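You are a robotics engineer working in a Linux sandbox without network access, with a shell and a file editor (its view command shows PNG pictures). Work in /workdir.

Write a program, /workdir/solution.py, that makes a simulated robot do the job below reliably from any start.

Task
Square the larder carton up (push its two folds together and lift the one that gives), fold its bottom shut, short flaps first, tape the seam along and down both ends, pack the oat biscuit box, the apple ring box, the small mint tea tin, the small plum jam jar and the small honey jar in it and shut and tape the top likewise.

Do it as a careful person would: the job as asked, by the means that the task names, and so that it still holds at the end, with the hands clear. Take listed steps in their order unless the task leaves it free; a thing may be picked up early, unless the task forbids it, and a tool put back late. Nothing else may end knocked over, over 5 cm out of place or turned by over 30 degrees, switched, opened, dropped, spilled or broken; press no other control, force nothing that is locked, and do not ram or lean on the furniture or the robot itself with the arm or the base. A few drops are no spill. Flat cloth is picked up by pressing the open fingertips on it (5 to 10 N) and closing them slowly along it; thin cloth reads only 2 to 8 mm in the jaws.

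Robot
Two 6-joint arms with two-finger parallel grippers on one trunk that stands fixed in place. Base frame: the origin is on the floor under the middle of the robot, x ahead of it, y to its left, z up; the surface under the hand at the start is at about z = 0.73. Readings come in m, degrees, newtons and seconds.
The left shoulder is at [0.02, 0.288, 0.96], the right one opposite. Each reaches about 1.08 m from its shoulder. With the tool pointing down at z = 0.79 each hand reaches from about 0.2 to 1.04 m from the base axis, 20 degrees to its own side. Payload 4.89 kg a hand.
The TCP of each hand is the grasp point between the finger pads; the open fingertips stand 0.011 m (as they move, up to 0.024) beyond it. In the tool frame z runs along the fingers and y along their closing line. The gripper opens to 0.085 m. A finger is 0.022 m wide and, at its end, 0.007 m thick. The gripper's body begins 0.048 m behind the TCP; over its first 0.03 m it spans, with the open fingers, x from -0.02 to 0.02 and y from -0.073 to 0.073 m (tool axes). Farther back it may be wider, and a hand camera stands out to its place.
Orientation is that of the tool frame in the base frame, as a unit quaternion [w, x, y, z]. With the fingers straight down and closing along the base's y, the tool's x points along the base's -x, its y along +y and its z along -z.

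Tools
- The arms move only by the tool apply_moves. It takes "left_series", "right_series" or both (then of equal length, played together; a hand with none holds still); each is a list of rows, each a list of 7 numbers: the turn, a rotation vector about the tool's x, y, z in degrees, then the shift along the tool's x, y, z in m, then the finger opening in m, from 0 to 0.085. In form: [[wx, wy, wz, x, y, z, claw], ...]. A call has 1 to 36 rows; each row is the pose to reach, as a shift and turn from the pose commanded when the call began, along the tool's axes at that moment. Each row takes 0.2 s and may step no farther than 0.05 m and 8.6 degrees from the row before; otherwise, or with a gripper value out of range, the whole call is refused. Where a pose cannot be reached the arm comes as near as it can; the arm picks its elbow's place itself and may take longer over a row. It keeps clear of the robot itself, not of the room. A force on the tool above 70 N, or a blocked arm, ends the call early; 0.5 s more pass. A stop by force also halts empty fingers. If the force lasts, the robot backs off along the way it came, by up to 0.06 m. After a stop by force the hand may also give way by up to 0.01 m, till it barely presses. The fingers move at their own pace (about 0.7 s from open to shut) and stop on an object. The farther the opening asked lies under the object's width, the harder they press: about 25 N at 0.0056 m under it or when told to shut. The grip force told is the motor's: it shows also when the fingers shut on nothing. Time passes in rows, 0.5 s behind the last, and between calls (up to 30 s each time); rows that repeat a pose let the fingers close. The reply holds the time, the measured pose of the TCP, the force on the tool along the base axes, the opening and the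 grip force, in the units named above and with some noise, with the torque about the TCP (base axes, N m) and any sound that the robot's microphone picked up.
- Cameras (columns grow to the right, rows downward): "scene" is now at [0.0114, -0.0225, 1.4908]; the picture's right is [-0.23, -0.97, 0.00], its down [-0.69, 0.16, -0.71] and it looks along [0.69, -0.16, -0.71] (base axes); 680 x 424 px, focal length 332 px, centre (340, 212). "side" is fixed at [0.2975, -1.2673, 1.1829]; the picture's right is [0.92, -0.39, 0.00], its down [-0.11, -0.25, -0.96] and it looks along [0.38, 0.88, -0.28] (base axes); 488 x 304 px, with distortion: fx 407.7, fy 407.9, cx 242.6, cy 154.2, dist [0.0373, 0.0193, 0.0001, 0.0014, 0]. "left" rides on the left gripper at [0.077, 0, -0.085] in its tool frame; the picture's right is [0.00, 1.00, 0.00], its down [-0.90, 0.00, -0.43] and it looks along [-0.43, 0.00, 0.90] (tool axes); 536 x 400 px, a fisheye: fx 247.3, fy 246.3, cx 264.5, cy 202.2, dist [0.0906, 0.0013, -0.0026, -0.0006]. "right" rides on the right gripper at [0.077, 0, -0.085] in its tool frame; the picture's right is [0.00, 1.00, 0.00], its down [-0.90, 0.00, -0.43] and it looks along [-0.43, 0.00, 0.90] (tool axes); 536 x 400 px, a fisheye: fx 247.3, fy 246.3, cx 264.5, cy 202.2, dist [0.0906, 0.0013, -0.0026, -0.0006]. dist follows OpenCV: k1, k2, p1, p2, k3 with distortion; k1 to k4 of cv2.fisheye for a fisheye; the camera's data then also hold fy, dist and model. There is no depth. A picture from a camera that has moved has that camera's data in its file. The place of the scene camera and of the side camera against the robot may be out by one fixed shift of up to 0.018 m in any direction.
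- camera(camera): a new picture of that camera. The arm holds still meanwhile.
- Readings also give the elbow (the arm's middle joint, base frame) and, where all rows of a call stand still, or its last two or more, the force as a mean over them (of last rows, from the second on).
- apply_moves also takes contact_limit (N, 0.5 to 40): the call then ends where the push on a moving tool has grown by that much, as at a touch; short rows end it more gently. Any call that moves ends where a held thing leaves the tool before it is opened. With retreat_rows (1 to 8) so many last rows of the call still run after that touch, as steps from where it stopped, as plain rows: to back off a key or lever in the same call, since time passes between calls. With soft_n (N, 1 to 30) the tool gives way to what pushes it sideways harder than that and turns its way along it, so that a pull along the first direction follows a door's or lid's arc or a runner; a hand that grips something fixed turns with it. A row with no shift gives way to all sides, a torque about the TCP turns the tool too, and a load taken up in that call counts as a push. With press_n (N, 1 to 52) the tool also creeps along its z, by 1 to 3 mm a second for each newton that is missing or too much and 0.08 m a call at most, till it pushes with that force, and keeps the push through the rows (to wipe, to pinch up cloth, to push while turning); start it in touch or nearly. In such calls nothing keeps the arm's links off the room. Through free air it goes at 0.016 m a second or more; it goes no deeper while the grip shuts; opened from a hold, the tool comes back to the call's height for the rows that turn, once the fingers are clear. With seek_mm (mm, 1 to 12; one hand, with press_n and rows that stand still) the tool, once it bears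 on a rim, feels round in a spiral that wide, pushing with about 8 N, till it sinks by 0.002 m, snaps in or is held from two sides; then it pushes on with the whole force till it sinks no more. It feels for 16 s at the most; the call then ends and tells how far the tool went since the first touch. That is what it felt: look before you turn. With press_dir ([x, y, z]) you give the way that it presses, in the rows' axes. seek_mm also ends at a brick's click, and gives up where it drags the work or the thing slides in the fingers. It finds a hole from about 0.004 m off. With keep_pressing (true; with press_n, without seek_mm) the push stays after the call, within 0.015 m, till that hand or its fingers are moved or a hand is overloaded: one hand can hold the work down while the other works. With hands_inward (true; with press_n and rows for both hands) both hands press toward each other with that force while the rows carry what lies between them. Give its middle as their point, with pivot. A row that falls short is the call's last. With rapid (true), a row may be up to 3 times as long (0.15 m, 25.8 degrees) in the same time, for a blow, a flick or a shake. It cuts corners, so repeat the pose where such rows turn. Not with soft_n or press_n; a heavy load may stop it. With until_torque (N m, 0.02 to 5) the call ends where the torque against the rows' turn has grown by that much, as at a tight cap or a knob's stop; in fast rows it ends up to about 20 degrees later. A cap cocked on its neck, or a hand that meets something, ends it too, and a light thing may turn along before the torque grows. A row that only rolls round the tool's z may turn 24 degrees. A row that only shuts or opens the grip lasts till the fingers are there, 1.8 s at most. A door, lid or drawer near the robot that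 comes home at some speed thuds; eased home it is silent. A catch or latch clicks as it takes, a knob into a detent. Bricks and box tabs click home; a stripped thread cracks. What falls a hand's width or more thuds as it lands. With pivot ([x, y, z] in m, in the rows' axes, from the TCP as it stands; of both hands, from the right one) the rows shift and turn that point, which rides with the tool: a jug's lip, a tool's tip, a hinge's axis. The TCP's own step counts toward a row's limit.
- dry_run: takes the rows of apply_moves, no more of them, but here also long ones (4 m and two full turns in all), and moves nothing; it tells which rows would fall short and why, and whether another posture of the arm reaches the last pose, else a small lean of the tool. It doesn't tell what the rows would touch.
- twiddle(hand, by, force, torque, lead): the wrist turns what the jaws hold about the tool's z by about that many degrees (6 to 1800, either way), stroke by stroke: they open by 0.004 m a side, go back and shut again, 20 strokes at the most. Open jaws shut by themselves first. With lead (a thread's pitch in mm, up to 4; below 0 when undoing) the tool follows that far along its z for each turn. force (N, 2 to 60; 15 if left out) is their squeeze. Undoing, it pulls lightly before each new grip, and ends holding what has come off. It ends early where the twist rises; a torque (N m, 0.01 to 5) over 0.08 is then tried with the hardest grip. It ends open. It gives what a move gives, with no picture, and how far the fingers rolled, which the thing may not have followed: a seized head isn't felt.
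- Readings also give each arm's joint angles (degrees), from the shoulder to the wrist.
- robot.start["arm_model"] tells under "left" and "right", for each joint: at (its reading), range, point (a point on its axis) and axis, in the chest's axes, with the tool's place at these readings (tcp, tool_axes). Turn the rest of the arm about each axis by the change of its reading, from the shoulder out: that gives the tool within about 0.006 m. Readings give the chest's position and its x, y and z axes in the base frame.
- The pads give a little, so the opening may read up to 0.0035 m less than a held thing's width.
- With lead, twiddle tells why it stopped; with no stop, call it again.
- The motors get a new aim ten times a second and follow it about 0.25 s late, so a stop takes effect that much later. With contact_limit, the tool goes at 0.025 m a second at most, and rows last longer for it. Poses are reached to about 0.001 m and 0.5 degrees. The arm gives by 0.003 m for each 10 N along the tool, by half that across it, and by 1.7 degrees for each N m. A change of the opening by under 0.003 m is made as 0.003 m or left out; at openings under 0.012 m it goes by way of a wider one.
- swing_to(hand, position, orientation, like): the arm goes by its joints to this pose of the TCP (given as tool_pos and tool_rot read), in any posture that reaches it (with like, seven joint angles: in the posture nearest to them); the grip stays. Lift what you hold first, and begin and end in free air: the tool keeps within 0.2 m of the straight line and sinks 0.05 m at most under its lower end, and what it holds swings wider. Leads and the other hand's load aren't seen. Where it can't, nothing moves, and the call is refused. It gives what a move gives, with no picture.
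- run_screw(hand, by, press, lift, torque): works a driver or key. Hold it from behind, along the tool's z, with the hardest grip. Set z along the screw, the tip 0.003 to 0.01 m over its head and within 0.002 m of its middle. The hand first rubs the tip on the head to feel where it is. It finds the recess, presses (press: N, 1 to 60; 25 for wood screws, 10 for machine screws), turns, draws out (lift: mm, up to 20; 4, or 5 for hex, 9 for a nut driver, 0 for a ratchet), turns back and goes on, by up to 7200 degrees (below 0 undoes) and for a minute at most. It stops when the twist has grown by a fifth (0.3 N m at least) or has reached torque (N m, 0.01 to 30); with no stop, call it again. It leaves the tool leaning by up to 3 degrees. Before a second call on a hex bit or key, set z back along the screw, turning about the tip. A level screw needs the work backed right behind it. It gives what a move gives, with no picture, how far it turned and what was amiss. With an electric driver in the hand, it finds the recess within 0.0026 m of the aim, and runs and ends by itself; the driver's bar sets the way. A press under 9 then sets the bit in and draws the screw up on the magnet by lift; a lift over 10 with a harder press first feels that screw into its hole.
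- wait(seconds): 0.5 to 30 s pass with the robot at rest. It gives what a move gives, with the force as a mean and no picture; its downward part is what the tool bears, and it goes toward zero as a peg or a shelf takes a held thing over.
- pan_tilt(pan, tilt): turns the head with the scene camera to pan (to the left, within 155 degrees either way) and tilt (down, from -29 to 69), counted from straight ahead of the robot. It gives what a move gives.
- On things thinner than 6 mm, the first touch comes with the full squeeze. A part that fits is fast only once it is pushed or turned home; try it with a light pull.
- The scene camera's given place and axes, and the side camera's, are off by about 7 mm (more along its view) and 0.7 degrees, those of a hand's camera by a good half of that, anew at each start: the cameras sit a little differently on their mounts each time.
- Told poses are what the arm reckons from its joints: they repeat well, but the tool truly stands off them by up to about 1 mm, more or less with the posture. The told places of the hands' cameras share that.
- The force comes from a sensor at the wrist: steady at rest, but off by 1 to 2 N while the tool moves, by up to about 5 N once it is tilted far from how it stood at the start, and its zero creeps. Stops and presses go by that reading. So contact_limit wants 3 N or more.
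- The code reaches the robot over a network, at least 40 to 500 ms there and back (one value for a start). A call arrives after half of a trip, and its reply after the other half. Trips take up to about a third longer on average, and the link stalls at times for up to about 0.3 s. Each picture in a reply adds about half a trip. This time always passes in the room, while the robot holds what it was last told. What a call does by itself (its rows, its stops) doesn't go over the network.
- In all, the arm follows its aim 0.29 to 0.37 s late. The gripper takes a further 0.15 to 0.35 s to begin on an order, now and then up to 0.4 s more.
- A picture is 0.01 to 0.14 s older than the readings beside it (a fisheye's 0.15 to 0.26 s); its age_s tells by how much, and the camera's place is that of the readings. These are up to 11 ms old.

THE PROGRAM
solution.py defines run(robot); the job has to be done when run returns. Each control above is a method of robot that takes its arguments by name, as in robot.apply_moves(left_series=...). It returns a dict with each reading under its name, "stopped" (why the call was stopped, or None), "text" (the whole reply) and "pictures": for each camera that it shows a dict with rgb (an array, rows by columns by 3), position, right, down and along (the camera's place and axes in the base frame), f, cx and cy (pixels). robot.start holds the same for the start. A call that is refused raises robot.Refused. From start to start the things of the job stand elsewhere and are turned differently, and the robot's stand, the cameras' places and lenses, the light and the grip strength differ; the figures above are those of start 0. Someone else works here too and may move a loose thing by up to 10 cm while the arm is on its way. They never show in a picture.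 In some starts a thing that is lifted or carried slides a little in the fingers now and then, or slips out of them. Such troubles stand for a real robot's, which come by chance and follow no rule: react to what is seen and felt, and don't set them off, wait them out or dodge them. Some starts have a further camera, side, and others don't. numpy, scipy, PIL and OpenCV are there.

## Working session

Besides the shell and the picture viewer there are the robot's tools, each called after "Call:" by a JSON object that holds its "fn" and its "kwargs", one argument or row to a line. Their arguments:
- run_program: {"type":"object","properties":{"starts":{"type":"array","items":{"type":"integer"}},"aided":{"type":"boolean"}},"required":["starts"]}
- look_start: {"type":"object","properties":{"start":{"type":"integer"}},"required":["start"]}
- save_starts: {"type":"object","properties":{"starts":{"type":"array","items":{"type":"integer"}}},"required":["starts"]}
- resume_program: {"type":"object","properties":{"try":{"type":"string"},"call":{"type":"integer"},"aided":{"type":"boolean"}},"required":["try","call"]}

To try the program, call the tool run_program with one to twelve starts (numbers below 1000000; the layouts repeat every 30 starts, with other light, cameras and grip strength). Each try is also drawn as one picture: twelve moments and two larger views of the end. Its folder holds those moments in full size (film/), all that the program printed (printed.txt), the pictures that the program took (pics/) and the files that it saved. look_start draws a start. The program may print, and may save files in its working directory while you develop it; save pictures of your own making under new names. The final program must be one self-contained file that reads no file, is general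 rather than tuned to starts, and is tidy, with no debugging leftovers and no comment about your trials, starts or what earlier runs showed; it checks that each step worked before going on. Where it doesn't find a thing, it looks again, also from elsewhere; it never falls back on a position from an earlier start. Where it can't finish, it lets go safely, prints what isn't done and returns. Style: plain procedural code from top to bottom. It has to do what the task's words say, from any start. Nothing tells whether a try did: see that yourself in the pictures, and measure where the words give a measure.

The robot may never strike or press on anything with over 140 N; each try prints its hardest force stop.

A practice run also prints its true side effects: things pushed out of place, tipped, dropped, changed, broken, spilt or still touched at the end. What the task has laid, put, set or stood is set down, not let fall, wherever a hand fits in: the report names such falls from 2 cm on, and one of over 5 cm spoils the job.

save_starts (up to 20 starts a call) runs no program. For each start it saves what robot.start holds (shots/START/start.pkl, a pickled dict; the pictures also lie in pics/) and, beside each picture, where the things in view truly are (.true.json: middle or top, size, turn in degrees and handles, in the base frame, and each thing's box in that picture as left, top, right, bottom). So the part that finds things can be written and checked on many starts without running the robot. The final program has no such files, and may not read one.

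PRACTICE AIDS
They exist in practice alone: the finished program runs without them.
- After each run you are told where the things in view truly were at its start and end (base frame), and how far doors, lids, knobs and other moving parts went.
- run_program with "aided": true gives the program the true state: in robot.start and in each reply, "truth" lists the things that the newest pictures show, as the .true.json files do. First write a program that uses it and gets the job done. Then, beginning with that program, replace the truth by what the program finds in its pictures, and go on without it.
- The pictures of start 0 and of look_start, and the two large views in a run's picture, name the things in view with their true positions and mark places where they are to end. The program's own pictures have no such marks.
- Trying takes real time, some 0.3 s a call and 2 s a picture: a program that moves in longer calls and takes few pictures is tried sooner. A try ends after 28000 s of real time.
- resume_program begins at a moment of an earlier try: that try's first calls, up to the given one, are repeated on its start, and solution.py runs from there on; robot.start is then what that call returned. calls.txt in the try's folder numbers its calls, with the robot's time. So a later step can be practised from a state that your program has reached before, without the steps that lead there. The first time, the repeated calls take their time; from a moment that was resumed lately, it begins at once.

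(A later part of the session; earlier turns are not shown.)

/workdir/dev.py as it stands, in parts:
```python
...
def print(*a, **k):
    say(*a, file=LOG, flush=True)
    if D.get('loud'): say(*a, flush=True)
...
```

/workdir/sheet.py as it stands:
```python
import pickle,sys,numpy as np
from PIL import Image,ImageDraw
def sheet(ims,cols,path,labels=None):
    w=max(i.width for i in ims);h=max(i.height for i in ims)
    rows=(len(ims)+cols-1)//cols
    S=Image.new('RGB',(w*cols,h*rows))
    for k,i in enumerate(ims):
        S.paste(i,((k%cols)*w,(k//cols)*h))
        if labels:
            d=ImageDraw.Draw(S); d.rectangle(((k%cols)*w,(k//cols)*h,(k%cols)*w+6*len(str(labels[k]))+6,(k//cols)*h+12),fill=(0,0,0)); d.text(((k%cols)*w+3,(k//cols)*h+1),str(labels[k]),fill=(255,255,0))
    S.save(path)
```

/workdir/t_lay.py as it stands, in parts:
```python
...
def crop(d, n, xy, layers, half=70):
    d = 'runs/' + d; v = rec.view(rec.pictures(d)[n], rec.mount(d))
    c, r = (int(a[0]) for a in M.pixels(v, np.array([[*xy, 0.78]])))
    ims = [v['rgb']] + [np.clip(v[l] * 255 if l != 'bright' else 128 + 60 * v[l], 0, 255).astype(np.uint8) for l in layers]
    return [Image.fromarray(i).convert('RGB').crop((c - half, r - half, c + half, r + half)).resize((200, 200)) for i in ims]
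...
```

Call:
{"fn": "run_program", "kwargs": {
  "starts": [168,172,192,174,175,176,177,179,180,181,182,183]
}}

```text
start 168: the program ran to its end; ended at 1381 s after 362 calls; force stops 0; side effects: none; picture: runs/088_start168/film.png
truly, at the start (base frame, m): larder carton middle [0.791, -0.215, 0.732], turned -60.0 degrees; oat biscuit box middle [0.775, 0.129, 0.761], turned 69.0 degrees; larder carton inside top [0.752, -0.237, 0.808], turned -60.0 degrees; apple ring box middle [0.683, 0.14, 0.765], turned 69.0 degrees; small mint tea tin middle [0.738, 0.032, 0.774], turned 69.0 degrees; small plum jam jar middle [0.827, 0.013, 0.771], turned 69.0 degrees; small honey jar middle [0.861, 0.102, 0.771], turned 69.0 degrees; larder carton front bottom flap middle [0.714, -0.259, 0.732], turned to 0.0 degrees (shut 90.0, open 0.0); larder carton left bottom flap middle [0.7, -0.227, 0.738], turned to 0.0 degrees (shut 90.0, open 0.0); larder carton back bottom flap middle [0.789, -0.389, 0.741], turned to 0.0 degrees (shut 90.0, open 0.0); larder goods board middle [0.76, 0.089, 0.735], turned 69.0 degrees; larder carton right bottom flap middle [0.81, -0.418, 0.734], turned to -0.0 degrees (shut 90.0, open 0.0); larder carton left wall middle [0.773, -0.185, 0.738], turned to 2.0 degrees (shut 90.0, open 0.0); larder carton back wall middle [0.866, -0.345, 0.741], turned to 178.0 degrees (shut 90.0, open 0.0); larder carton right wall middle [0.884, -0.375, 0.734], turned to 2.0 degrees (shut 90.0, open 0.0); blue tape gun middle [0.757, -0.586, 0.759], turned 7.0 degrees
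truly, at the end (base frame, m): larder carton middle [0.791, -0.202, 0.782], turned -45.0 degrees; oat biscuit box middle [0.683, -0.241, 0.758], turned 135.0 degrees; larder carton inside top [0.736, -0.256, 0.738], turned -45.0 degrees; apple ring box middle [0.75, -0.32, 0.762], turned -46.0 degrees; small mint tea tin middle [0.763, -0.231, 0.767], turned 135.0 degrees; small plum jam jar middle [0.716, -0.183, 0.768], turned -168.0 degrees; small honey jar middle [0.806, -0.282, 0.768], turned -6.0 degrees
truly, parts that move: larder carton front bottom flap turns from 90 (shut) to 0 (open) degrees: 0 at the start, 0 to 90.3 on the way, 90 at the end; larder carton left bottom flap turns from 90 (shut) to 0 (open) degrees: 0 at the start, 0 to 128.2 on the way, 89.7 at the end; larder carton back bottom flap turns from 90 (shut) to 0 (open) degrees: 0 at the start, -5.3 to 90.3 on the way, 90 at the end; larder carton right bottom flap turns from 90 (shut) to 0 (open) degrees: -0 at the start, -0 to 113 on the way, 89.7 at the end; larder carton left wall turns from 90 (shut) to 0 (open) degrees: 2 at the start, 2 to 135 on the way, 89.4 at the end; larder carton back wall turns from 90 (shut) to 0 (open) degrees: 178 at the start, 45 to 178 on the way, 90.6 at the end; larder carton right wall turns from 90 (shut) to 0 (open) degrees: 2 at the start, 2 to 135 on the way, 89.4 at the end; larder carton left top flap turns from 90 (shut) to 0 (open) degrees: 0 at the start, 0 to 111.7 on the way, 90 at the end
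The carton is packed and taped shut.

start 172: the program ran to its end; ended at 1871 s after 491 calls; force stops 0; side effects: none; picture: runs/088_start172/film.png
truly, at the start (base frame, m): larder carton middle [0.821, -0.214, 0.732], turned -92.0 degrees; oat biscuit box middle [0.956, 0.063, 0.761], turned -34.0 degrees; larder carton inside top [0.776, -0.212, 0.808], turned -92.0 degrees; apple ring box middle [0.988, 0.15, 0.765], turned -34.0 degrees; small mint tea tin middle [0.87, 0.122, 0.774], turned -34.0 degrees; small plum jam jar middle [0.831, 0.04, 0.771], turned -34.0 degrees; small honey jar middle [0.91, -0.014, 0.771], turned -34.0 degrees; larder carton back bottom flap middle [0.727, -0.361, 0.741], turned to 0.0 degrees (shut 90.0, open 0.0); larder carton right bottom flap middle [0.73, -0.396, 0.734], turned to -0.0 degrees (shut 90.0, open 0.0); larder goods board middle [0.921, 0.087, 0.735], turned -34.0 degrees; larder carton front bottom flap middle [0.732, -0.211, 0.732], turned to 0.0 degrees (shut 90.0, open 0.0)
truly, at the end (base frame, m): larder carton middle [0.893, -0.184, 0.782], turned -46.0 degrees; oat biscuit box middle [0.777, -0.233, 0.758], turned 130.0 degrees; larder carton inside top [0.838, -0.238, 0.738], turned -46.0 degrees; apple ring box middle [0.847, -0.302, 0.762], turned -45.0 degrees; small mint tea tin middle [0.863, -0.22, 0.767], turned -136.0 degrees; small plum jam jar middle [0.819, -0.17, 0.768], turned 82.0 degrees; small honey jar middle [0.902, -0.263, 0.768], turned -98.0 degrees
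truly, parts that move: larder carton back bottom flap turns from 90 (shut) to 0 (open) degrees: 0 at the start, -7.4 to 90.3 on the way, 90 at the end; larder carton right bottom flap turns from 90 (shut) to 0 (open) degrees: -0 at the start, -0 to 121 on the way, 89.7 at the end; larder carton front bottom flap turns from 90 (shut) to 0 (open) degrees: 0 at the start, -1.1 to 90.3 on the way, 90 at the end; larder carton back wall turns from 90 (shut) to 0 (open) degrees: 178 at the start, 45 to 178 on the way, 90.8 at the end; larder carton back top flap turns from 90 (shut) to 0 (open) degrees: 0 at the start, -7.3 to 90.3 on the way, 90.3 at the end; larder carton front top flap turns from 90 (shut) to 0 (open) degrees: 0 at the start, 0 to 90.3 on the way, 90.3 at the end; larder carton left wall turns from 90 (shut) to 0 (open) degrees: 2 at the start, 2 to 135 on the way, 89.2 at the end; larder carton left top flap turns from 90 (shut) to 0 (open) degrees: 0 at the start, 0 to 111.8 on the way, 90 at the end
tape the top: the tape gun is caught on the carton
tape the top: it slipped out of the fingers
The carton is packed and taped shut.

start 192: the program ran to its end; ended at 1328 s after 367 calls; force stops 0; side effects: none; picture: runs/088_start192/film.png
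truly, at the start (base frame, m): larder carton middle [0.74, -0.285, 0.732], turned -90.0 degrees; oat biscuit box middle [0.73, -0.061, 0.761], turned -105.0 degrees; larder carton inside top [0.695, -0.285, 0.808], turned -90.0 degrees; apple ring box middle [0.823, -0.062, 0.765], turned -105.0 degrees; small mint tea tin middle [0.757, 0.04, 0.774], turned -105.0 degrees; small plum jam jar middle [0.666, 0.049, 0.771], turned -105.0 degrees; small honey jar middle [0.642, -0.044, 0.771], turned -105.0 degrees; larder carton back bottom flap middle [0.651, -0.435, 0.741], turned to 0.0 degrees (shut 90.0, open 0.0); larder carton front bottom flap middle [0.651, -0.285, 0.732], turned to 0.0 degrees (shut 90.0, open 0.0); larder carton right bottom flap middle [0.655, -0.47, 0.734], turned to -0.0 degrees (shut 90.0, open 0.0); larder carton left bottom flap middle [0.655, -0.25, 0.738], turned to 0.0 degrees (shut 90.0, open 0.0); larder carton back wall middle [0.74, -0.435, 0.741], turned to 178.0 degrees (shut 90.0, open 0.0); larder goods board middle [0.741, -0.02, 0.735], turned -105.0 degrees; larder carton right wall middle [0.74, -0.47, 0.734], turned to 2.0 degrees (shut 90.0, open 0.0); larder carton left wall middle [0.74, -0.25, 0.738], turned to 2.0 degrees (shut 90.0, open 0.0); larder carton back top flap middle [0.829, -0.435, 0.741], turned to 0.0 degrees (shut 90.0, open 0.0)
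truly, at the end (base frame, m): larder carton middle [0.785, -0.276, 0.782], turned -45.0 degrees; oat biscuit box middle [0.676, -0.315, 0.758], turned 135.0 degrees; larder carton inside top [0.731, -0.33, 0.738], turned -45.0 degrees; apple ring box middle [0.747, -0.395, 0.762], turned 134.0 degrees; small mint tea tin middle [0.757, -0.303, 0.767], turned 46.0 degrees; small plum jam jar middle [0.708, -0.257, 0.768], turned 1.0 degrees; small honey jar middle [0.8, -0.357, 0.768], turned -166.0 degrees
truly, parts that move: larder carton back bottom flap turns from 90 (shut) to 0 (open) degrees: 0 at the start, -11.9 to 90.3 on the way, 90 at the end; larder carton front bottom flap turns from 90 (shut) to 0 (open) degrees: 0 at the start, 0 to 90.3 on the way, 90 at the end; larder carton right bottom flap turns from 90 (shut) to 0 (open) degrees: -0 at the start, -0 to 117.1 on the way, 89.7 at the end; larder carton left bottom flap turns from 90 (shut) to 0 (open) degrees: 0 at the start, 0 to 122.3 on the way, 89.7 at the end; larder carton back wall turns from 90 (shut) to 0 (open) degrees: 178 at the start, 45 to 178 on the way, 90.1 at the end; larder carton right wall turns from 90 (shut) to 0 (open) degrees: 2 at the start, 2 to 135 on the way, 89.9 at the end; larder carton left wall turns from 90 (shut) to 0 (open) degrees: 2 at the start, 2 to 135 on the way, 89.9 at the end; larder carton back top flap turns from 90 (shut) to 0 (open) degrees: 0 at the start, -9.8 to 90.3 on the way, 90.3 at the end
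The carton is packed and taped shut.

start 174: the program ran to its end; ended at 1327 s after 368 calls; force stops 0; side effects: none; picture: runs/088_start174/film.png
truly, at the start (base frame, m): larder carton middle [0.79, -0.285, 0.732], turned -90.0 degrees; oat biscuit box middle [0.854, 0.096, 0.761], turned 53.0 degrees; larder carton inside top [0.745, -0.285, 0.808], turned -90.0 degrees; apple ring box middle [0.769, 0.133, 0.765], turned 53.0 degrees; small mint tea tin middle [0.792, 0.013, 0.774], turned 53.0 degrees; small plum jam jar middle [0.872, -0.03, 0.771], turned 53.0 degrees; small honey jar middle [0.93, 0.047, 0.771], turned 53.0 degrees; larder carton back bottom flap middle [0.701, -0.435, 0.741], turned to 0.0 degrees (shut 90.0, open 0.0); larder carton right bottom flap middle [0.705, -0.47, 0.734], turned to -0.0 degrees (shut 90.0, open 0.0); larder carton back wall middle [0.79, -0.435, 0.741], turned to 178.0 degrees (shut 90.0, open 0.0); larder carton right wall middle [0.79, -0.47, 0.734], turned to 2.0 degrees (shut 90.0, open 0.0); larder carton front bottom flap middle [0.701, -0.285, 0.732], turned to 0.0 degrees (shut 90.0, open 0.0); larder carton left bottom flap middle [0.705, -0.25, 0.738], turned to 0.0 degrees (shut 90.0, open 0.0); larder carton back top flap middle [0.879, -0.435, 0.741], turned to 0.0 degrees (shut 90.0, open 0.0); larder carton right top flap middle [0.875, -0.47, 0.734], turned to -0.0 degrees (shut 90.0, open 0.0); larder carton left wall middle [0.79, -0.25, 0.738], turned to 2.0 degrees (shut 90.0, open 0.0)
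truly, at the end (base frame, m): larder carton middle [0.844, -0.234, 0.782], turned -45.0 degrees; oat biscuit box middle [0.734, -0.272, 0.758], turned 136.0 degrees; larder carton inside top [0.79, -0.289, 0.738], turned -45.0 degrees; apple ring box middle [0.809, -0.353, 0.762], turned -44.0 degrees; small mint tea tin middle [0.816, -0.26, 0.767], turned 136.0 degrees; small plum jam jar middle [0.765, -0.218, 0.768], turned 170.0 degrees; small honey jar middle [0.863, -0.317, 0.768], turned -6.0 degrees
truly, parts that move: larder carton back bottom flap turns from 90 (shut) to 0 (open) degrees: 0 at the start, -5.6 to 90.3 on the way, 90 at the end; larder carton right bottom flap turns from 90 (shut) to 0 (open) degrees: -0 at the start, -0 to 124.4 on the way, 89.7 at the end; larder carton back wall turns from 90 (shut) to 0 (open) degrees: 178 at the start, 45 to 178 on the way, 90.5 at the end; larder carton right wall turns from 90 (shut) to 0 (open) degrees: 2 at the start, 2 to 135 on the way, 89.5 at the end; larder carton front bottom flap turns from 90 (shut) to 0 (open) degrees: 0 at the start, 0 to 90.3 on the way, 90 at the end; larder carton left bottom flap turns from 90 (shut) to 0 (open) degrees: 0 at the start, 0 to 116.5 on the way, 89.7 at the end; larder carton back top flap turns from 90 (shut) to 0 (open) degrees: 0 at the start, -4 to 90.3 on the way, 90.2 at the end; larder carton right top flap turns from 90 (shut) to 0 (open) degrees: -0 at the start, -0 to 112 on the way, 90 at the end
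The carton is packed and taped shut.

start 175: the program ran to its end; ended at 1482 s after 392 calls; force stops 0; side effects: none; picture: runs/088_start175/film.png
truly, at the start (base frame, m): larder carton middle [0.709, -0.201, 0.732], turned -85.0 degrees; oat biscuit box middle [0.861, 0.086, 0.761], turned -14.0 degrees; larder carton inside top [0.665, -0.206, 0.808], turned -85.0 degrees; apple ring box middle [0.862, 0.179, 0.765], turned -14.0 degrees; small mint tea tin middle [0.76, 0.112, 0.774], turned -14.0 degrees; small plum jam jar middle [0.751, 0.022, 0.771], turned -14.0 degrees; small honey jar middle [0.844, -0.002, 0.771], turned -14.0 degrees; larder carton back bottom flap middle [0.635, -0.359, 0.741], turned to 0.0 degrees (shut 90.0, open 0.0); larder carton front bottom flap middle [0.621, -0.21, 0.732], turned to 0.1 degrees (shut 90.0, open 0.0); larder carton left bottom flap middle [0.621, -0.174, 0.738], turned to 0.0 degrees (shut 90.0, open 0.0); larder carton back wall middle [0.723, -0.351, 0.741], turned to 178.0 degrees (shut 90.0, open 0.0); larder carton right bottom flap middle [0.642, -0.394, 0.734], turned to -0.0 degrees (shut 90.0, open 0.0); larder carton left wall middle [0.706, -0.166, 0.738], turned to 2.0 degrees (shut 90.0, open 0.0); larder carton right wall middle [0.727, -0.386, 0.734], turned to 2.0 degrees (shut 90.0, open 0.0); larder carton back top flap middle [0.812, -0.342, 0.741], turned to 0.0 degrees (shut 90.0, open 0.0); larder goods board middle [0.82, 0.097, 0.735], turned -14.0 degrees
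truly, at the end (base frame, m): larder carton middle [0.744, -0.215, 0.782], turned -45.0 degrees; oat biscuit box middle [0.637, -0.257, 0.758], turned 135.0 degrees; larder carton inside top [0.69, -0.27, 0.738], turned -45.0 degrees; apple ring box middle [0.702, -0.335, 0.762], turned -46.0 degrees; small mint tea tin middle [0.717, -0.247, 0.767], turned -135.0 degrees; small plum jam jar middle [0.669, -0.2, 0.768], turned 89.0 degrees; small honey jar middle [0.757, -0.294, 0.768], turned -75.0 degrees
truly, parts that move: larder carton back bottom flap turns from 90 (shut) to 0 (open) degrees: 0 at the start, -9.5 to 90.3 on the way, 90 at the end; larder carton front bottom flap turns from 90 (shut) to 0 (open) degrees: 0.1 at the start, 0 to 90.3 on the way, 90 at the end; larder carton left bottom flap turns from 90 (shut) to 0 (open) degrees: 0 at the start, 0 to 132.6 on the way, 89.7 at the end; larder carton back wall turns from 90 (shut) to 0 (open) degrees: 178 at the start, 45 to 178 on the way, 90.2 at the end; larder carton right bottom flap turns from 90 (shut) to 0 (open) degrees: -0 at the start, -0 to 113.6 on the way, 89.7 at the end; larder carton left wall turns from 90 (shut) to 0 (open) degrees: 2 at the start, 2 to 135 on the way, 89.8 at the end; larder carton right wall turns from 90 (shut) to 0 (open) degrees: 2 at the start, 2 to 135 on the way, 89.8 at the end; larder carton back top flap turns from 90 (shut) to 0 (open) degrees: 0 at the start, -8.3 to 90.3 on the way, 90.2 at the end
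The carton is packed and taped shut.

start 176: the program ran to its end; ended at 1547 s after 420 calls; force stops 0; side effects: none; picture: runs/088_start176/film.png
truly, at the start (base frame, m): larder carton middle [0.858, -0.316, 0.732], turned -89.0 degrees; oat biscuit box middle [0.916, 0.046, 0.761], turned -178.0 degrees; larder carton inside top [0.813, -0.317, 0.808], turned -89.0 degrees; apple ring box middle [0.941, -0.043, 0.765], turned -178.0 degrees; small mint tea tin middle [1.019, 0.05, 0.774], turned -178.0 degrees; small plum jam jar middle [1.002, 0.139, 0.771], turned -178.0 degrees; small honey jar middle [0.906, 0.135, 0.771], turned -178.0 degrees; larder carton left bottom flap middle [0.772, -0.282, 0.738], turned to 0.0 degrees (shut 90.0, open 0.0); larder carton front bottom flap middle [0.769, -0.317, 0.732], turned to 0.0 degrees (shut 90.0, open 0.0); larder carton back bottom flap middle [0.77, -0.467, 0.741], turned to 0.0 degrees (shut 90.0, open 0.0)
truly, at the end (base frame, m): larder carton middle [0.934, -0.248, 0.782], turned -50.0 degrees; oat biscuit box middle [0.822, -0.279, 0.758], turned -49.0 degrees; larder carton inside top [0.875, -0.297, 0.738], turned -50.0 degrees; apple ring box middle [0.884, -0.363, 0.762], turned 129.0 degrees; small mint tea tin middle [0.903, -0.277, 0.767], turned -140.0 degrees; small plum jam jar middle [0.855, -0.227, 0.768], turned -76.0 degrees; small honey jar middle [0.942, -0.327, 0.768], turned 98.0 degrees
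truly, parts that move: larder carton left bottom flap turns from 90 (shut) to 0 (open) degrees: 0 at the start, 0 to 119.4 on the way, 89.7 at the end; larder carton front bottom flap turns from 90 (shut) to 0 (open) degrees: 0 at the start, 0 to 90.3 on the way, 90 at the end; larder carton back bottom flap turns from 90 (shut) to 0 (open) degrees: 0 at the start, -6.4 to 90.3 on the way, 90 at the end; larder carton back wall turns from 90 (shut) to 0 (open) degrees: 178 at the start, 45 to 178 on the way, 91.1 at the end; larder carton back top flap turns from 90 (shut) to 0 (open) degrees: 0 at the start, -6.4 to 90.3 on the way, 90.2 at the end; larder carton front top flap turns from 90 (shut) to 0 (open) degrees: 0 at the start, 0 to 90.3 on the way, 90.3 at the end; larder carton left wall turns from 90 (shut) to 0 (open) degrees: 2 at the start, 2 to 135 on the way, 88.9 at the end; larder carton left top flap turns from 90 (shut) to 0 (open) degrees: 0 at the start, 0 to 109.6 on the way, 90 at the end
The carton is packed and taped shut.

start 177: the program ran to its end; ended at 1627 s after 424 calls; force stops 0; side effects: none; picture: runs/088_start177/film.png
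truly, at the start (base frame, m): larder carton middle [0.775, -0.19, 0.732], turned -81.0 degrees; oat biscuit box middle [0.921, 0.118, 0.761], turned -14.0 degrees; larder carton inside top [0.732, -0.198, 0.808], turned -81.0 degrees; apple ring box middle [0.921, 0.211, 0.765], turned -14.0 degrees; small mint tea tin middle [0.82, 0.143, 0.774], turned -14.0 degrees; small plum jam jar middle [0.812, 0.052, 0.771], turned -14.0 degrees; small honey jar middle [0.905, 0.029, 0.771], turned -14.0 degrees; larder carton back bottom flap middle [0.713, -0.353, 0.741], turned to 0.0 degrees (shut 90.0, open 0.0); larder carton right bottom flap middle [0.722, -0.387, 0.734], turned to -0.0 degrees (shut 90.0, open 0.0); larder carton front bottom flap middle [0.688, -0.205, 0.732], turned to 0.0 degrees (shut 90.0, open 0.0); larder carton left bottom flap middle [0.686, -0.17, 0.738], turned to 0.0 degrees (shut 90.0, open 0.0); larder carton back wall middle [0.8, -0.338, 0.741], turned to 178.0 degrees (shut 90.0, open 0.0); larder carton right wall middle [0.806, -0.373, 0.734], turned to 2.0 degrees (shut 90.0, open 0.0); larder carton left wall middle [0.77, -0.156, 0.738], turned to 2.0 degrees (shut 90.0, open 0.0); larder carton back top flap middle [0.888, -0.323, 0.741], turned to 0.0 degrees (shut 90.0, open 0.0); larder carton right top flap middle [0.89, -0.359, 0.734], turned to -0.0 degrees (shut 90.0, open 0.0)
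truly, at the end (base frame, m): larder carton middle [0.841, -0.182, 0.782], turned -45.0 degrees; oat biscuit box middle [0.735, -0.224, 0.758], turned 136.0 degrees; larder carton inside top [0.787, -0.237, 0.738], turned -45.0 degrees; apple ring box middle [0.8, -0.299, 0.762], turned -42.0 degrees; small mint tea tin middle [0.813, -0.213, 0.767], turned -134.0 degrees; small plum jam jar middle [0.766, -0.166, 0.768], turned 94.0 degrees; small honey jar middle [0.855, -0.261, 0.768], turned -75.0 degrees
truly, parts that move: larder carton back bottom flap turns from 90 (shut) to 0 (open) degrees: 0 at the start, -5.2 to 90.3 on the way, 90 at the end; larder carton right bottom flap turns from 90 (shut) to 0 (open) degrees: -0 at the start, -0 to 118.5 on the way, 89.7 at the end; larder carton front bottom flap turns from 90 (shut) to 0 (open) degrees: 0 at the start, 0 to 90.3 on the way, 90 at the end; larder carton left bottom flap turns from 90 (shut) to 0 (open) degrees: 0 at the start, 0 to 118.4 on the way, 89.7 at the end; larder carton back wall turns from 90 (shut) to 0 (open) degrees: 178 at the start, 45 to 178 on the way, 90.2 at the end; larder carton right wall turns from 90 (shut) to 0 (open) degrees: 2 at the start, 2 to 135 on the way, 89.8 at the end; larder carton left wall turns from 90 (shut) to 0 (open) degrees: 2 at the start, 2 to 135 on the way, 89.8 at the end; larder carton back top flap turns from 90 (shut) to 0 (open) degrees: 0 at the start, -4.1 to 90.3 on the way, 90.2 at the end
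pack the apple ring box: the apple ring box is not in the jaws
The carton is packed and taped shut.

start 179: the program ran to its end; ended at 1568 s after 415 calls; force stops 0; side effects: none; picture: runs/088_start179/film.png
truly, at the start (base frame, m): larder carton middle [0.844, -0.191, 0.732], turned -109.0 degrees; oat biscuit box middle [0.793, 0.101, 0.761], turned -132.0 degrees; larder carton inside top [0.802, -0.177, 0.808], turned -109.0 degrees; apple ring box middle [0.875, 0.057, 0.765], turned -132.0 degrees; small mint tea tin middle [0.862, 0.178, 0.774], turned -132.0 degrees; small plum jam jar middle [0.786, 0.228, 0.771], turned -132.0 degrees; small honey jar middle [0.722, 0.156, 0.771], turned -132.0 degrees; larder carton back bottom flap middle [0.712, -0.304, 0.741], turned to 0.0 degrees (shut 90.0, open 0.0); larder carton right bottom flap middle [0.704, -0.339, 0.734], turned to -0.0 degrees (shut 90.0, open 0.0); larder carton back wall middle [0.796, -0.333, 0.741], turned to 178.0 degrees (shut 90.0, open 0.0); larder carton right wall middle [0.784, -0.366, 0.734], turned to 2.0 degrees (shut 90.0, open 0.0); larder carton front bottom flap middle [0.76, -0.162, 0.732], turned to 0.0 degrees (shut 90.0, open 0.0); larder carton back top flap middle [0.88, -0.362, 0.741], turned to 0.0 degrees (shut 90.0, open 0.0); larder carton right top flap middle [0.865, -0.394, 0.734], turned to -0.0 degrees (shut 90.0, open 0.0); larder carton left bottom flap middle [0.775, -0.13, 0.738], turned to 0.0 degrees (shut 90.0, open 0.0); larder carton left wall middle [0.855, -0.158, 0.738], turned to 2.0 degrees (shut 90.0, open 0.0)
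truly, at the end (base frame, m): larder carton middle [0.83, -0.121, 0.782], turned -45.0 degrees; oat biscuit box middle [0.723, -0.163, 0.758], turned -45.0 degrees; larder carton inside top [0.776, -0.176, 0.738], turned -45.0 degrees; apple ring box middle [0.789, -0.238, 0.762], turned 133.0 degrees; small mint tea tin middle [0.804, -0.15, 0.767], turned -44.0 degrees; small plum jam jar middle [0.749, -0.111, 0.768], turned -27.0 degrees; small honey jar middle [0.845, -0.199, 0.768], turned 152.0 degrees
truly, parts that move: larder carton back bottom flap turns from 90 (shut) to 0 (open) degrees: 0 at the start, -7.4 to 90.3 on the way, 90 at the end; larder carton right bottom flap turns from 90 (shut) to 0 (open) degrees: -0 at the start, -0 to 118.2 on the way, 89.7 at the end; larder carton back wall turns from 90 (shut) to 0 (open) degrees: 178 at the start, 45 to 178 on the way, 90.7 at the end; larder carton right wall turns from 90 (shut) to 0 (open) degrees: 2 at the start, 2 to 135 on the way, 89.3 at the end; larder carton front bottom flap turns from 90 (shut) to 0 (open) degrees: 0 at the start, 0 to 90.3 on the way, 90 at the end; larder carton back top flap turns from 90 (shut) to 0 (open) degrees: 0 at the start, -7.6 to 90.3 on the way, 90.2 at the end; larder carton right top flap turns from 90 (shut) to 0 (open) degrees: -0 at the start, -0 to 112 on the way, 90 at the end; larder carton left bottom flap turns from 90 (shut) to 0 (open) degrees: 0 at the start, 0 to 120.4 on the way, 89.7 at the end
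tape the top: it slipped out of the fingers
The carton is packed and taped shut.

start 180: the program ran to its end; ended at 1525 s after 407 calls; force stops 0; side effects: none; picture: runs/088_start180/film.png
truly, at the start (base frame, m): larder carton middle [0.722, -0.264, 0.732], turned -80.0 degrees; oat biscuit box middle [0.826, 0.016, 0.761], turned -95.0 degrees; larder carton inside top [0.678, -0.272, 0.808], turned -80.0 degrees; apple ring box middle [0.918, 0.03, 0.765], turned -95.0 degrees; small mint tea tin middle [0.835, 0.12, 0.774], turned -95.0 degrees; small plum jam jar middle [0.744, 0.114, 0.771], turned -95.0 degrees; small honey jar middle [0.736, 0.018, 0.771], turned -95.0 degrees; larder carton back bottom flap middle [0.661, -0.427, 0.741], turned to 0.0 degrees (shut 90.0, open 0.0); larder carton right bottom flap middle [0.671, -0.461, 0.734], turned to -0.0 degrees (shut 90.0, open 0.0); larder carton front bottom flap middle [0.635, -0.279, 0.732], turned to 0.0 degrees (shut 90.0, open 0.0); larder carton back wall middle [0.748, -0.411, 0.741], turned to 178.0 degrees (shut 90.0, open 0.0); larder carton left bottom flap middle [0.632, -0.244, 0.738], turned to 0.0 degrees (shut 90.0, open 0.0); larder carton right wall middle [0.755, -0.446, 0.734], turned to 2.0 degrees (shut 90.0, open 0.0); larder goods board middle [0.83, 0.058, 0.735], turned -95.0 degrees; larder carton left wall middle [0.716, -0.229, 0.738], turned to 2.0 degrees (shut 90.0, open 0.0); larder carton back top flap middle [0.836, -0.396, 0.741], turned to 0.0 degrees (shut 90.0, open 0.0)
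truly, at the end (base frame, m): larder carton middle [0.796, -0.176, 0.782], turned -45.0 degrees; oat biscuit box middle [0.69, -0.216, 0.758], turned -46.0 degrees; larder carton inside top [0.741, -0.23, 0.738], turned -45.0 degrees; apple ring box middle [0.755, -0.294, 0.762], turned -47.0 degrees; small mint tea tin middle [0.769, -0.207, 0.767], turned 134.0 degrees; small plum jam jar middle [0.722, -0.162, 0.768], turned 10.0 degrees; small honey jar middle [0.808, -0.257, 0.768], turned -170.0 degrees
truly, parts that move: larder carton back bottom flap turns from 90 (shut) to 0 (open) degrees: 0 at the start, -11.4 to 90.3 on the way, 90 at the end; larder carton right bottom flap turns from 90 (shut) to 0 (open) degrees: -0 at the start, -0 to 125 on the way, 89.7 at the end; larder carton front bottom flap turns from 90 (shut) to 0 (open) degrees: 0 at the start, 0 to 90.3 on the way, 90 at the end; larder carton back wall turns from 90 (shut) to 0 (open) degrees: 178 at the start, 45 to 178 on the way, 90.6 at the end; larder carton left bottom flap turns from 90 (shut) to 0 (open) degrees: 0 at the start, 0 to 114.1 on the way, 89.7 at the end; larder carton right wall turns from 90 (shut) to 0 (open) degrees: 2 at the start, 2 to 135 on the way, 89.4 at the end; larder carton left wall turns from 90 (shut) to 0 (open) degrees: 2 at the start, 2 to 135 on the way, 89.4 at the end; larder carton back top flap turns from 90 (shut) to 0 (open) degrees: 0 at the start, -7.4 to 90.3 on the way, 90.2 at the end
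pack the oat biscuit box: the fingers met something on the way to the oat biscuit box
The carton is packed and taped shut.

start 181: the program ran to its end; ended at 1649 s after 362 calls; force stops 0; side effects: none; picture: runs/088_start181/film.png
truly, at the start (base frame, m): larder carton middle [0.833, -0.198, 0.732], turned -103.0 degrees; oat biscuit box middle [0.837, 0.207, 0.761], turned -139.0 degrees; larder carton inside top [0.789, -0.188, 0.808], turned -103.0 degrees; apple ring box middle [0.913, 0.154, 0.765], turned -139.0 degrees; small mint tea tin middle [0.916, 0.276, 0.774], turned -139.0 degrees; small plum jam jar middle [0.846, 0.334, 0.771], turned -139.0 degrees; small honey jar middle [0.774, 0.271, 0.771], turned -139.0 degrees; larder carton back bottom flap middle [0.712, -0.324, 0.741], turned to 0.0 degrees (shut 90.0, open 0.0); larder carton right bottom flap middle [0.708, -0.359, 0.734], turned to -0.0 degrees (shut 90.0, open 0.0); larder carton back wall middle [0.799, -0.344, 0.741], turned to 178.0 degrees (shut 90.0, open 0.0); larder carton right wall middle [0.791, -0.379, 0.734], turned to 2.0 degrees (shut 90.0, open 0.0); larder carton front bottom flap middle [0.746, -0.178, 0.732], turned to 0.0 degrees (shut 90.0, open 0.0); larder carton left bottom flap middle [0.758, -0.145, 0.738], turned to 0.0 degrees (shut 90.0, open 0.0); larder carton back top flap middle [0.885, -0.364, 0.741], turned to 0.0 degrees (shut 90.0, open 0.0); larder carton left wall middle [0.841, -0.164, 0.738], turned to 2.0 degrees (shut 90.0, open 0.0); larder carton right top flap middle [0.874, -0.398, 0.734], turned to -0.0 degrees (shut 90.0, open 0.0)
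truly, at the end (base frame, m): larder carton middle [0.894, -0.134, 0.782], turned -46.0 degrees; oat biscuit box middle [0.786, -0.172, 0.758], turned -46.0 degrees; larder carton inside top [0.839, -0.188, 0.738], turned -46.0 degrees; apple ring box middle [0.915, -0.05, 0.755], turned 177.0 degrees; small mint tea tin middle [0.916, 0.276, 0.774], turned -139.0 degrees; small plum jam jar middle [0.846, 0.334, 0.771], turned -139.0 degrees; small honey jar middle [0.774, 0.271, 0.771], turned -139.0 degrees
truly, parts that move: larder carton back bottom flap turns from 90 (shut) to 0 (open) degrees: 0 at the start, -7.9 to 90.3 on the way, 90.1 at the end; larder carton right bottom flap turns from 90 (shut) to 0 (open) degrees: -0 at the start, -0 to 117.1 on the way, 89.9 at the end; larder carton back wall turns from 90 (shut) to 0 (open) degrees: 178 at the start, 45 to 178 on the way, 91.1 at the end; larder carton right wall turns from 90 (shut) to 0 (open) degrees: 2 at the start, 2 to 135 on the way, 88.9 at the end; larder carton front bottom flap turns from 90 (shut) to 0 (open) degrees: 0 at the start, -1.5 to 90.3 on the way, 90.2 at the end; larder carton left bottom flap turns from 90 (shut) to 0 (open) degrees: 0 at the start, 0 to 117.5 on the way, 89.9 at the end; larder carton back top flap turns from 90 (shut) to 0 (open) degrees: 0 at the start, -7.9 to 1.4 on the way, -0.2 at the end; larder carton left wall turns from 90 (shut) to 0 (open) degrees: 2 at the start, 2 to 135 on the way, 88.9 at the end
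pack the apple ring box: the apple ring box is not in the jaws
pack the apple ring box: the apple ring box cannot be gripped for packing
pack the apple ring box: the apple ring box cannot be gripped for packing
pack the apple ring box: the apple ring box cannot be gripped for packing
pack the apple ring box: the apple ring box cannot be gripped for packing
pack the apple ring box: the apple ring box cannot be gripped for packing
Not done: pack the apple ring box; pack the mint tea tin; pack the plum jam jar; pack the honey jar; fold the top shut; tape the top

start 182: the program ran to its end; ended at 1431 s after 359 calls; force stops 0; side effects: none; picture: runs/088_start182/film.png
truly, at the start (base frame, m): larder carton middle [0.769, -0.194, 0.732], turned -85.0 degrees; oat biscuit box middle [0.866, 0.142, 0.761], turned 29.0 degrees; larder carton inside top [0.725, -0.199, 0.808], turned -85.0 degrees; apple ring box middle [0.803, 0.21, 0.765], turned 29.0 degrees; small mint tea tin middle [0.774, 0.092, 0.774], turned 29.0 degrees; small plum jam jar middle [0.83, 0.02, 0.771], turned 29.0 degrees; small honey jar middle [0.914, 0.065, 0.771], turned 29.0 degrees; larder goods board middle [0.829, 0.122, 0.735], turned 29.0 degrees; larder carton back bottom flap middle [0.695, -0.352, 0.741], turned to 0.0 degrees (shut 90.0, open 0.0); larder carton front bottom flap middle [0.681, -0.203, 0.732], turned to 0.0 degrees (shut 90.0, open 0.0); larder carton left bottom flap middle [0.682, -0.167, 0.738], turned to 0.0 degrees (shut 90.0, open 0.0); larder carton back wall middle [0.783, -0.344, 0.741], turned to 178.0 degrees (shut 90.0, open 0.0); larder carton left wall middle [0.766, -0.159, 0.738], turned to 2.0 degrees (shut 90.0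, open 0.0)
truly, at the end (base frame, m): larder carton middle [0.83, -0.161, 0.782], turned -45.0 degrees; oat biscuit box middle [0.723, -0.201, 0.758], turned 134.0 degrees; larder carton inside top [0.776, -0.215, 0.738], turned -45.0 degrees; apple ring box middle [0.787, -0.282, 0.762], turned -45.0 degrees; small mint tea tin middle [0.804, -0.191, 0.767], turned -136.0 degrees; small plum jam jar middle [0.752, -0.15, 0.768], turned 146.0 degrees; small honey jar middle [0.848, -0.238, 0.768], turned -44.0 degrees
truly, parts that move: larder carton back bottom flap turns from 90 (shut) to 0 (open) degrees: 0 at the start, -7.2 to 90.3 on the way, 90 at the end; larder carton front bottom flap turns from 90 (shut) to 0 (open) degrees: 0 at the start, 0 to 90.3 on the way, 90 at the end; larder carton left bottom flap turns from 90 (shut) to 0 (open) degrees: 0 at the start, 0 to 114.6 on the way, 89.7 at the end; larder carton back wall turns from 90 (shut) to 0 (open) degrees: 178 at the start, 45 to 178 on the way, 90.9 at the end; larder carton left wall turns from 90 (shut) to 0 (open) degrees: 2 at the start, 2 to 135 on the way, 89.1 at the end; larder carton back top flap turns from 90 (shut) to 0 (open) degrees: 0 at the start, -7.6 to 90.3 on the way, 90.3 at the end; larder carton front top flap turns from 90 (shut) to 0 (open) degrees: 0 at the start, 0 to 90.3 on the way, 90.3 at the end; larder carton left top flap turns from 90 (shut) to 0 (open) degrees: 0 at the start, 0 to 112 on the way, 90 at the end
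The carton is packed and taped shut.

start 183: the program ran to its end; ended at 1702 s after 469 calls; force stops 0; side effects: none; picture: runs/088_start183/film.png
truly, at the start (base frame, m): larder carton middle [0.866, -0.16, 0.732], turned -99.0 degrees; oat biscuit box middle [0.899, 0.199, 0.761], turned 124.0 degrees; larder carton inside top [0.822, -0.153, 0.808], turned -99.0 degrees; apple ring box middle [0.836, 0.131, 0.765], turned 124.0 degrees; small mint tea tin middle [0.956, 0.112, 0.774], turned 124.0 degrees; small plum jam jar middle [1.023, 0.174, 0.771], turned 124.0 degrees; small honey jar middle [0.97, 0.254, 0.771], turned 124.0 degrees; larder carton back bottom flap middle [0.754, -0.294, 0.741], turned to 0.0 degrees (shut 90.0, open 0.0); larder carton front bottom flap middle [0.778, -0.146, 0.732], turned to 0.0 degrees (shut 90.0, open 0.0); larder goods board middle [0.922, 0.164, 0.735], turned 124.0 degrees; larder carton left bottom flap middle [0.787, -0.112, 0.738], turned to 0.0 degrees (shut 90.0, open 0.0); larder carton right bottom flap middle [0.752, -0.329, 0.734], turned to -0.0 degrees (shut 90.0, open 0.0)
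truly, at the end (base frame, m): larder carton middle [0.891, -0.124, 0.782], turned -46.0 degrees; oat biscuit box middle [0.786, -0.163, 0.758], turned 133.0 degrees; larder carton inside top [0.836, -0.178, 0.738], turned -46.0 degrees; apple ring box middle [0.847, -0.241, 0.762], turned 135.0 degrees; small mint tea tin middle [0.864, -0.158, 0.767], turned 133.0 degrees; small plum jam jar middle [0.812, -0.113, 0.768], turned -128.0 degrees; small honey jar middle [0.903, -0.207, 0.768], turned 93.0 degrees
truly, parts that move: larder carton back bottom flap turns from 90 (shut) to 0 (open) degrees: 0 at the start, -7.3 to 90.3 on the way, 90 at the end; larder carton front bottom flap turns from 90 (shut) to 0 (open) degrees: 0 at the start, -1.7 to 90.3 on the way, 90 at the end; larder carton left bottom flap turns from 90 (shut) to 0 (open) degrees: 0 at the start, 0 to 119.5 on the way, 89.7 at the end; larder carton right bottom flap turns from 90 (shut) to 0 (open) degrees: -0 at the start, -0 to 116.4 on the way, 89.7 at the end; larder carton back wall turns from 90 (shut) to 0 (open) degrees: 178 at the start, 45.1 to 178 on the way, 90.9 at the end; larder carton back top flap turns from 90 (shut) to 0 (open) degrees: 0 at the start, -6.9 to 90.3 on the way, 90.2 at the end; larder carton left wall turns from 90 (shut) to 0 (open) degrees: 2 at the start, 2 to 134.9 on the way, 89.1 at the end; larder carton front top flap turns from 90 (shut) to 0 (open) degrees: 0 at the start, 0 to 90.3 on the way, 90.3 at the end
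pack the oat biscuit box: it slipped out of the fingers
pack the apple ring box: the fingers met something on the way to the apple ring box
The carton is packed and taped shut.
```

```bash
cd /workdir; python - <<'E'
from PIL import Image
from sheet import sheet
ks=[168,172,192,174,175,176,177,179,180,181,182,183]
import glob
ims=[]
for k in ks:
    f=sorted(glob.glob(f'runs/088_start{k}/film/*.png'))[-1]
    im=Image.open(f).convert('RGB'); ims.append(im)
print(ims[0].size)
w,h=ims[0].size
sheet([i.crop((int(w*.25),int(h*.2),int(w*.95),int(h*.75))) for i in ims],3,'/tmp/v.png',ks)
E
```

```text
(640, 400)
```

View /tmp/v.png

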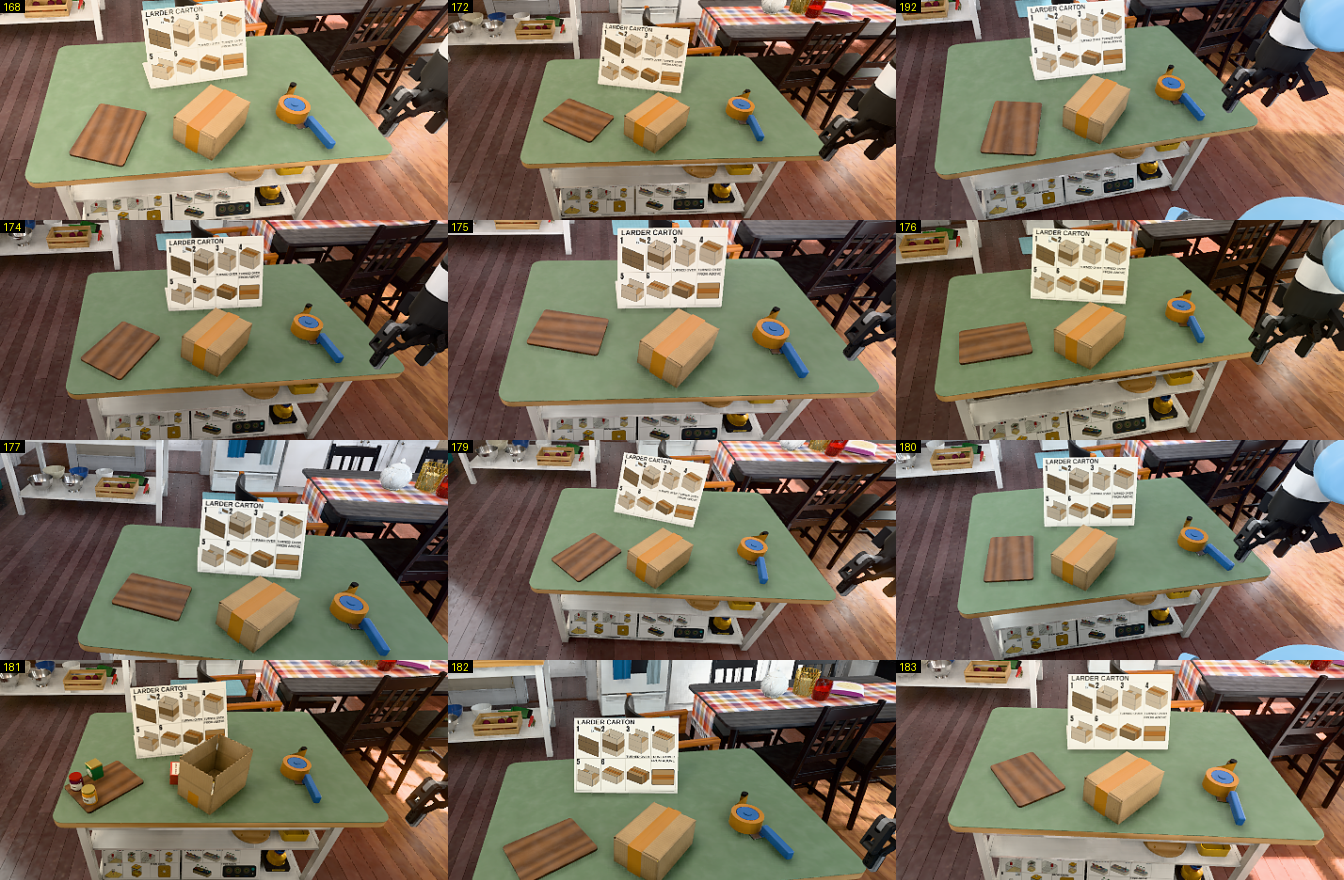

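```bash
cd /workdir && cmp solution.py runs/088_start181/solution.py && echo same && wc -l solution.py && ls runs/088_start181 && cat runs/088_start181/printed.txt && ls runs/088_start181/pics | wc -l
```

```text
same
1638 solution.py
calls.txt
film
film.png
pics
printed.txt
solution.py
pack the apple ring box: the apple ring box is not in the jaws
pack the apple ring box: the apple ring box cannot be gripped for packing
pack the apple ring box: the apple ring box cannot be gripped for packing
pack the apple ring box: the apple ring box cannot be gripped for packing
pack the apple ring box: the apple ring box cannot be gripped for packing
pack the apple ring box: the apple ring box cannot be gripped for packing
Not done: pack the apple ring box; pack the mint tea tin; pack the plum jam jar; pack the honey jar; fold the top shut; tape the top
240
```

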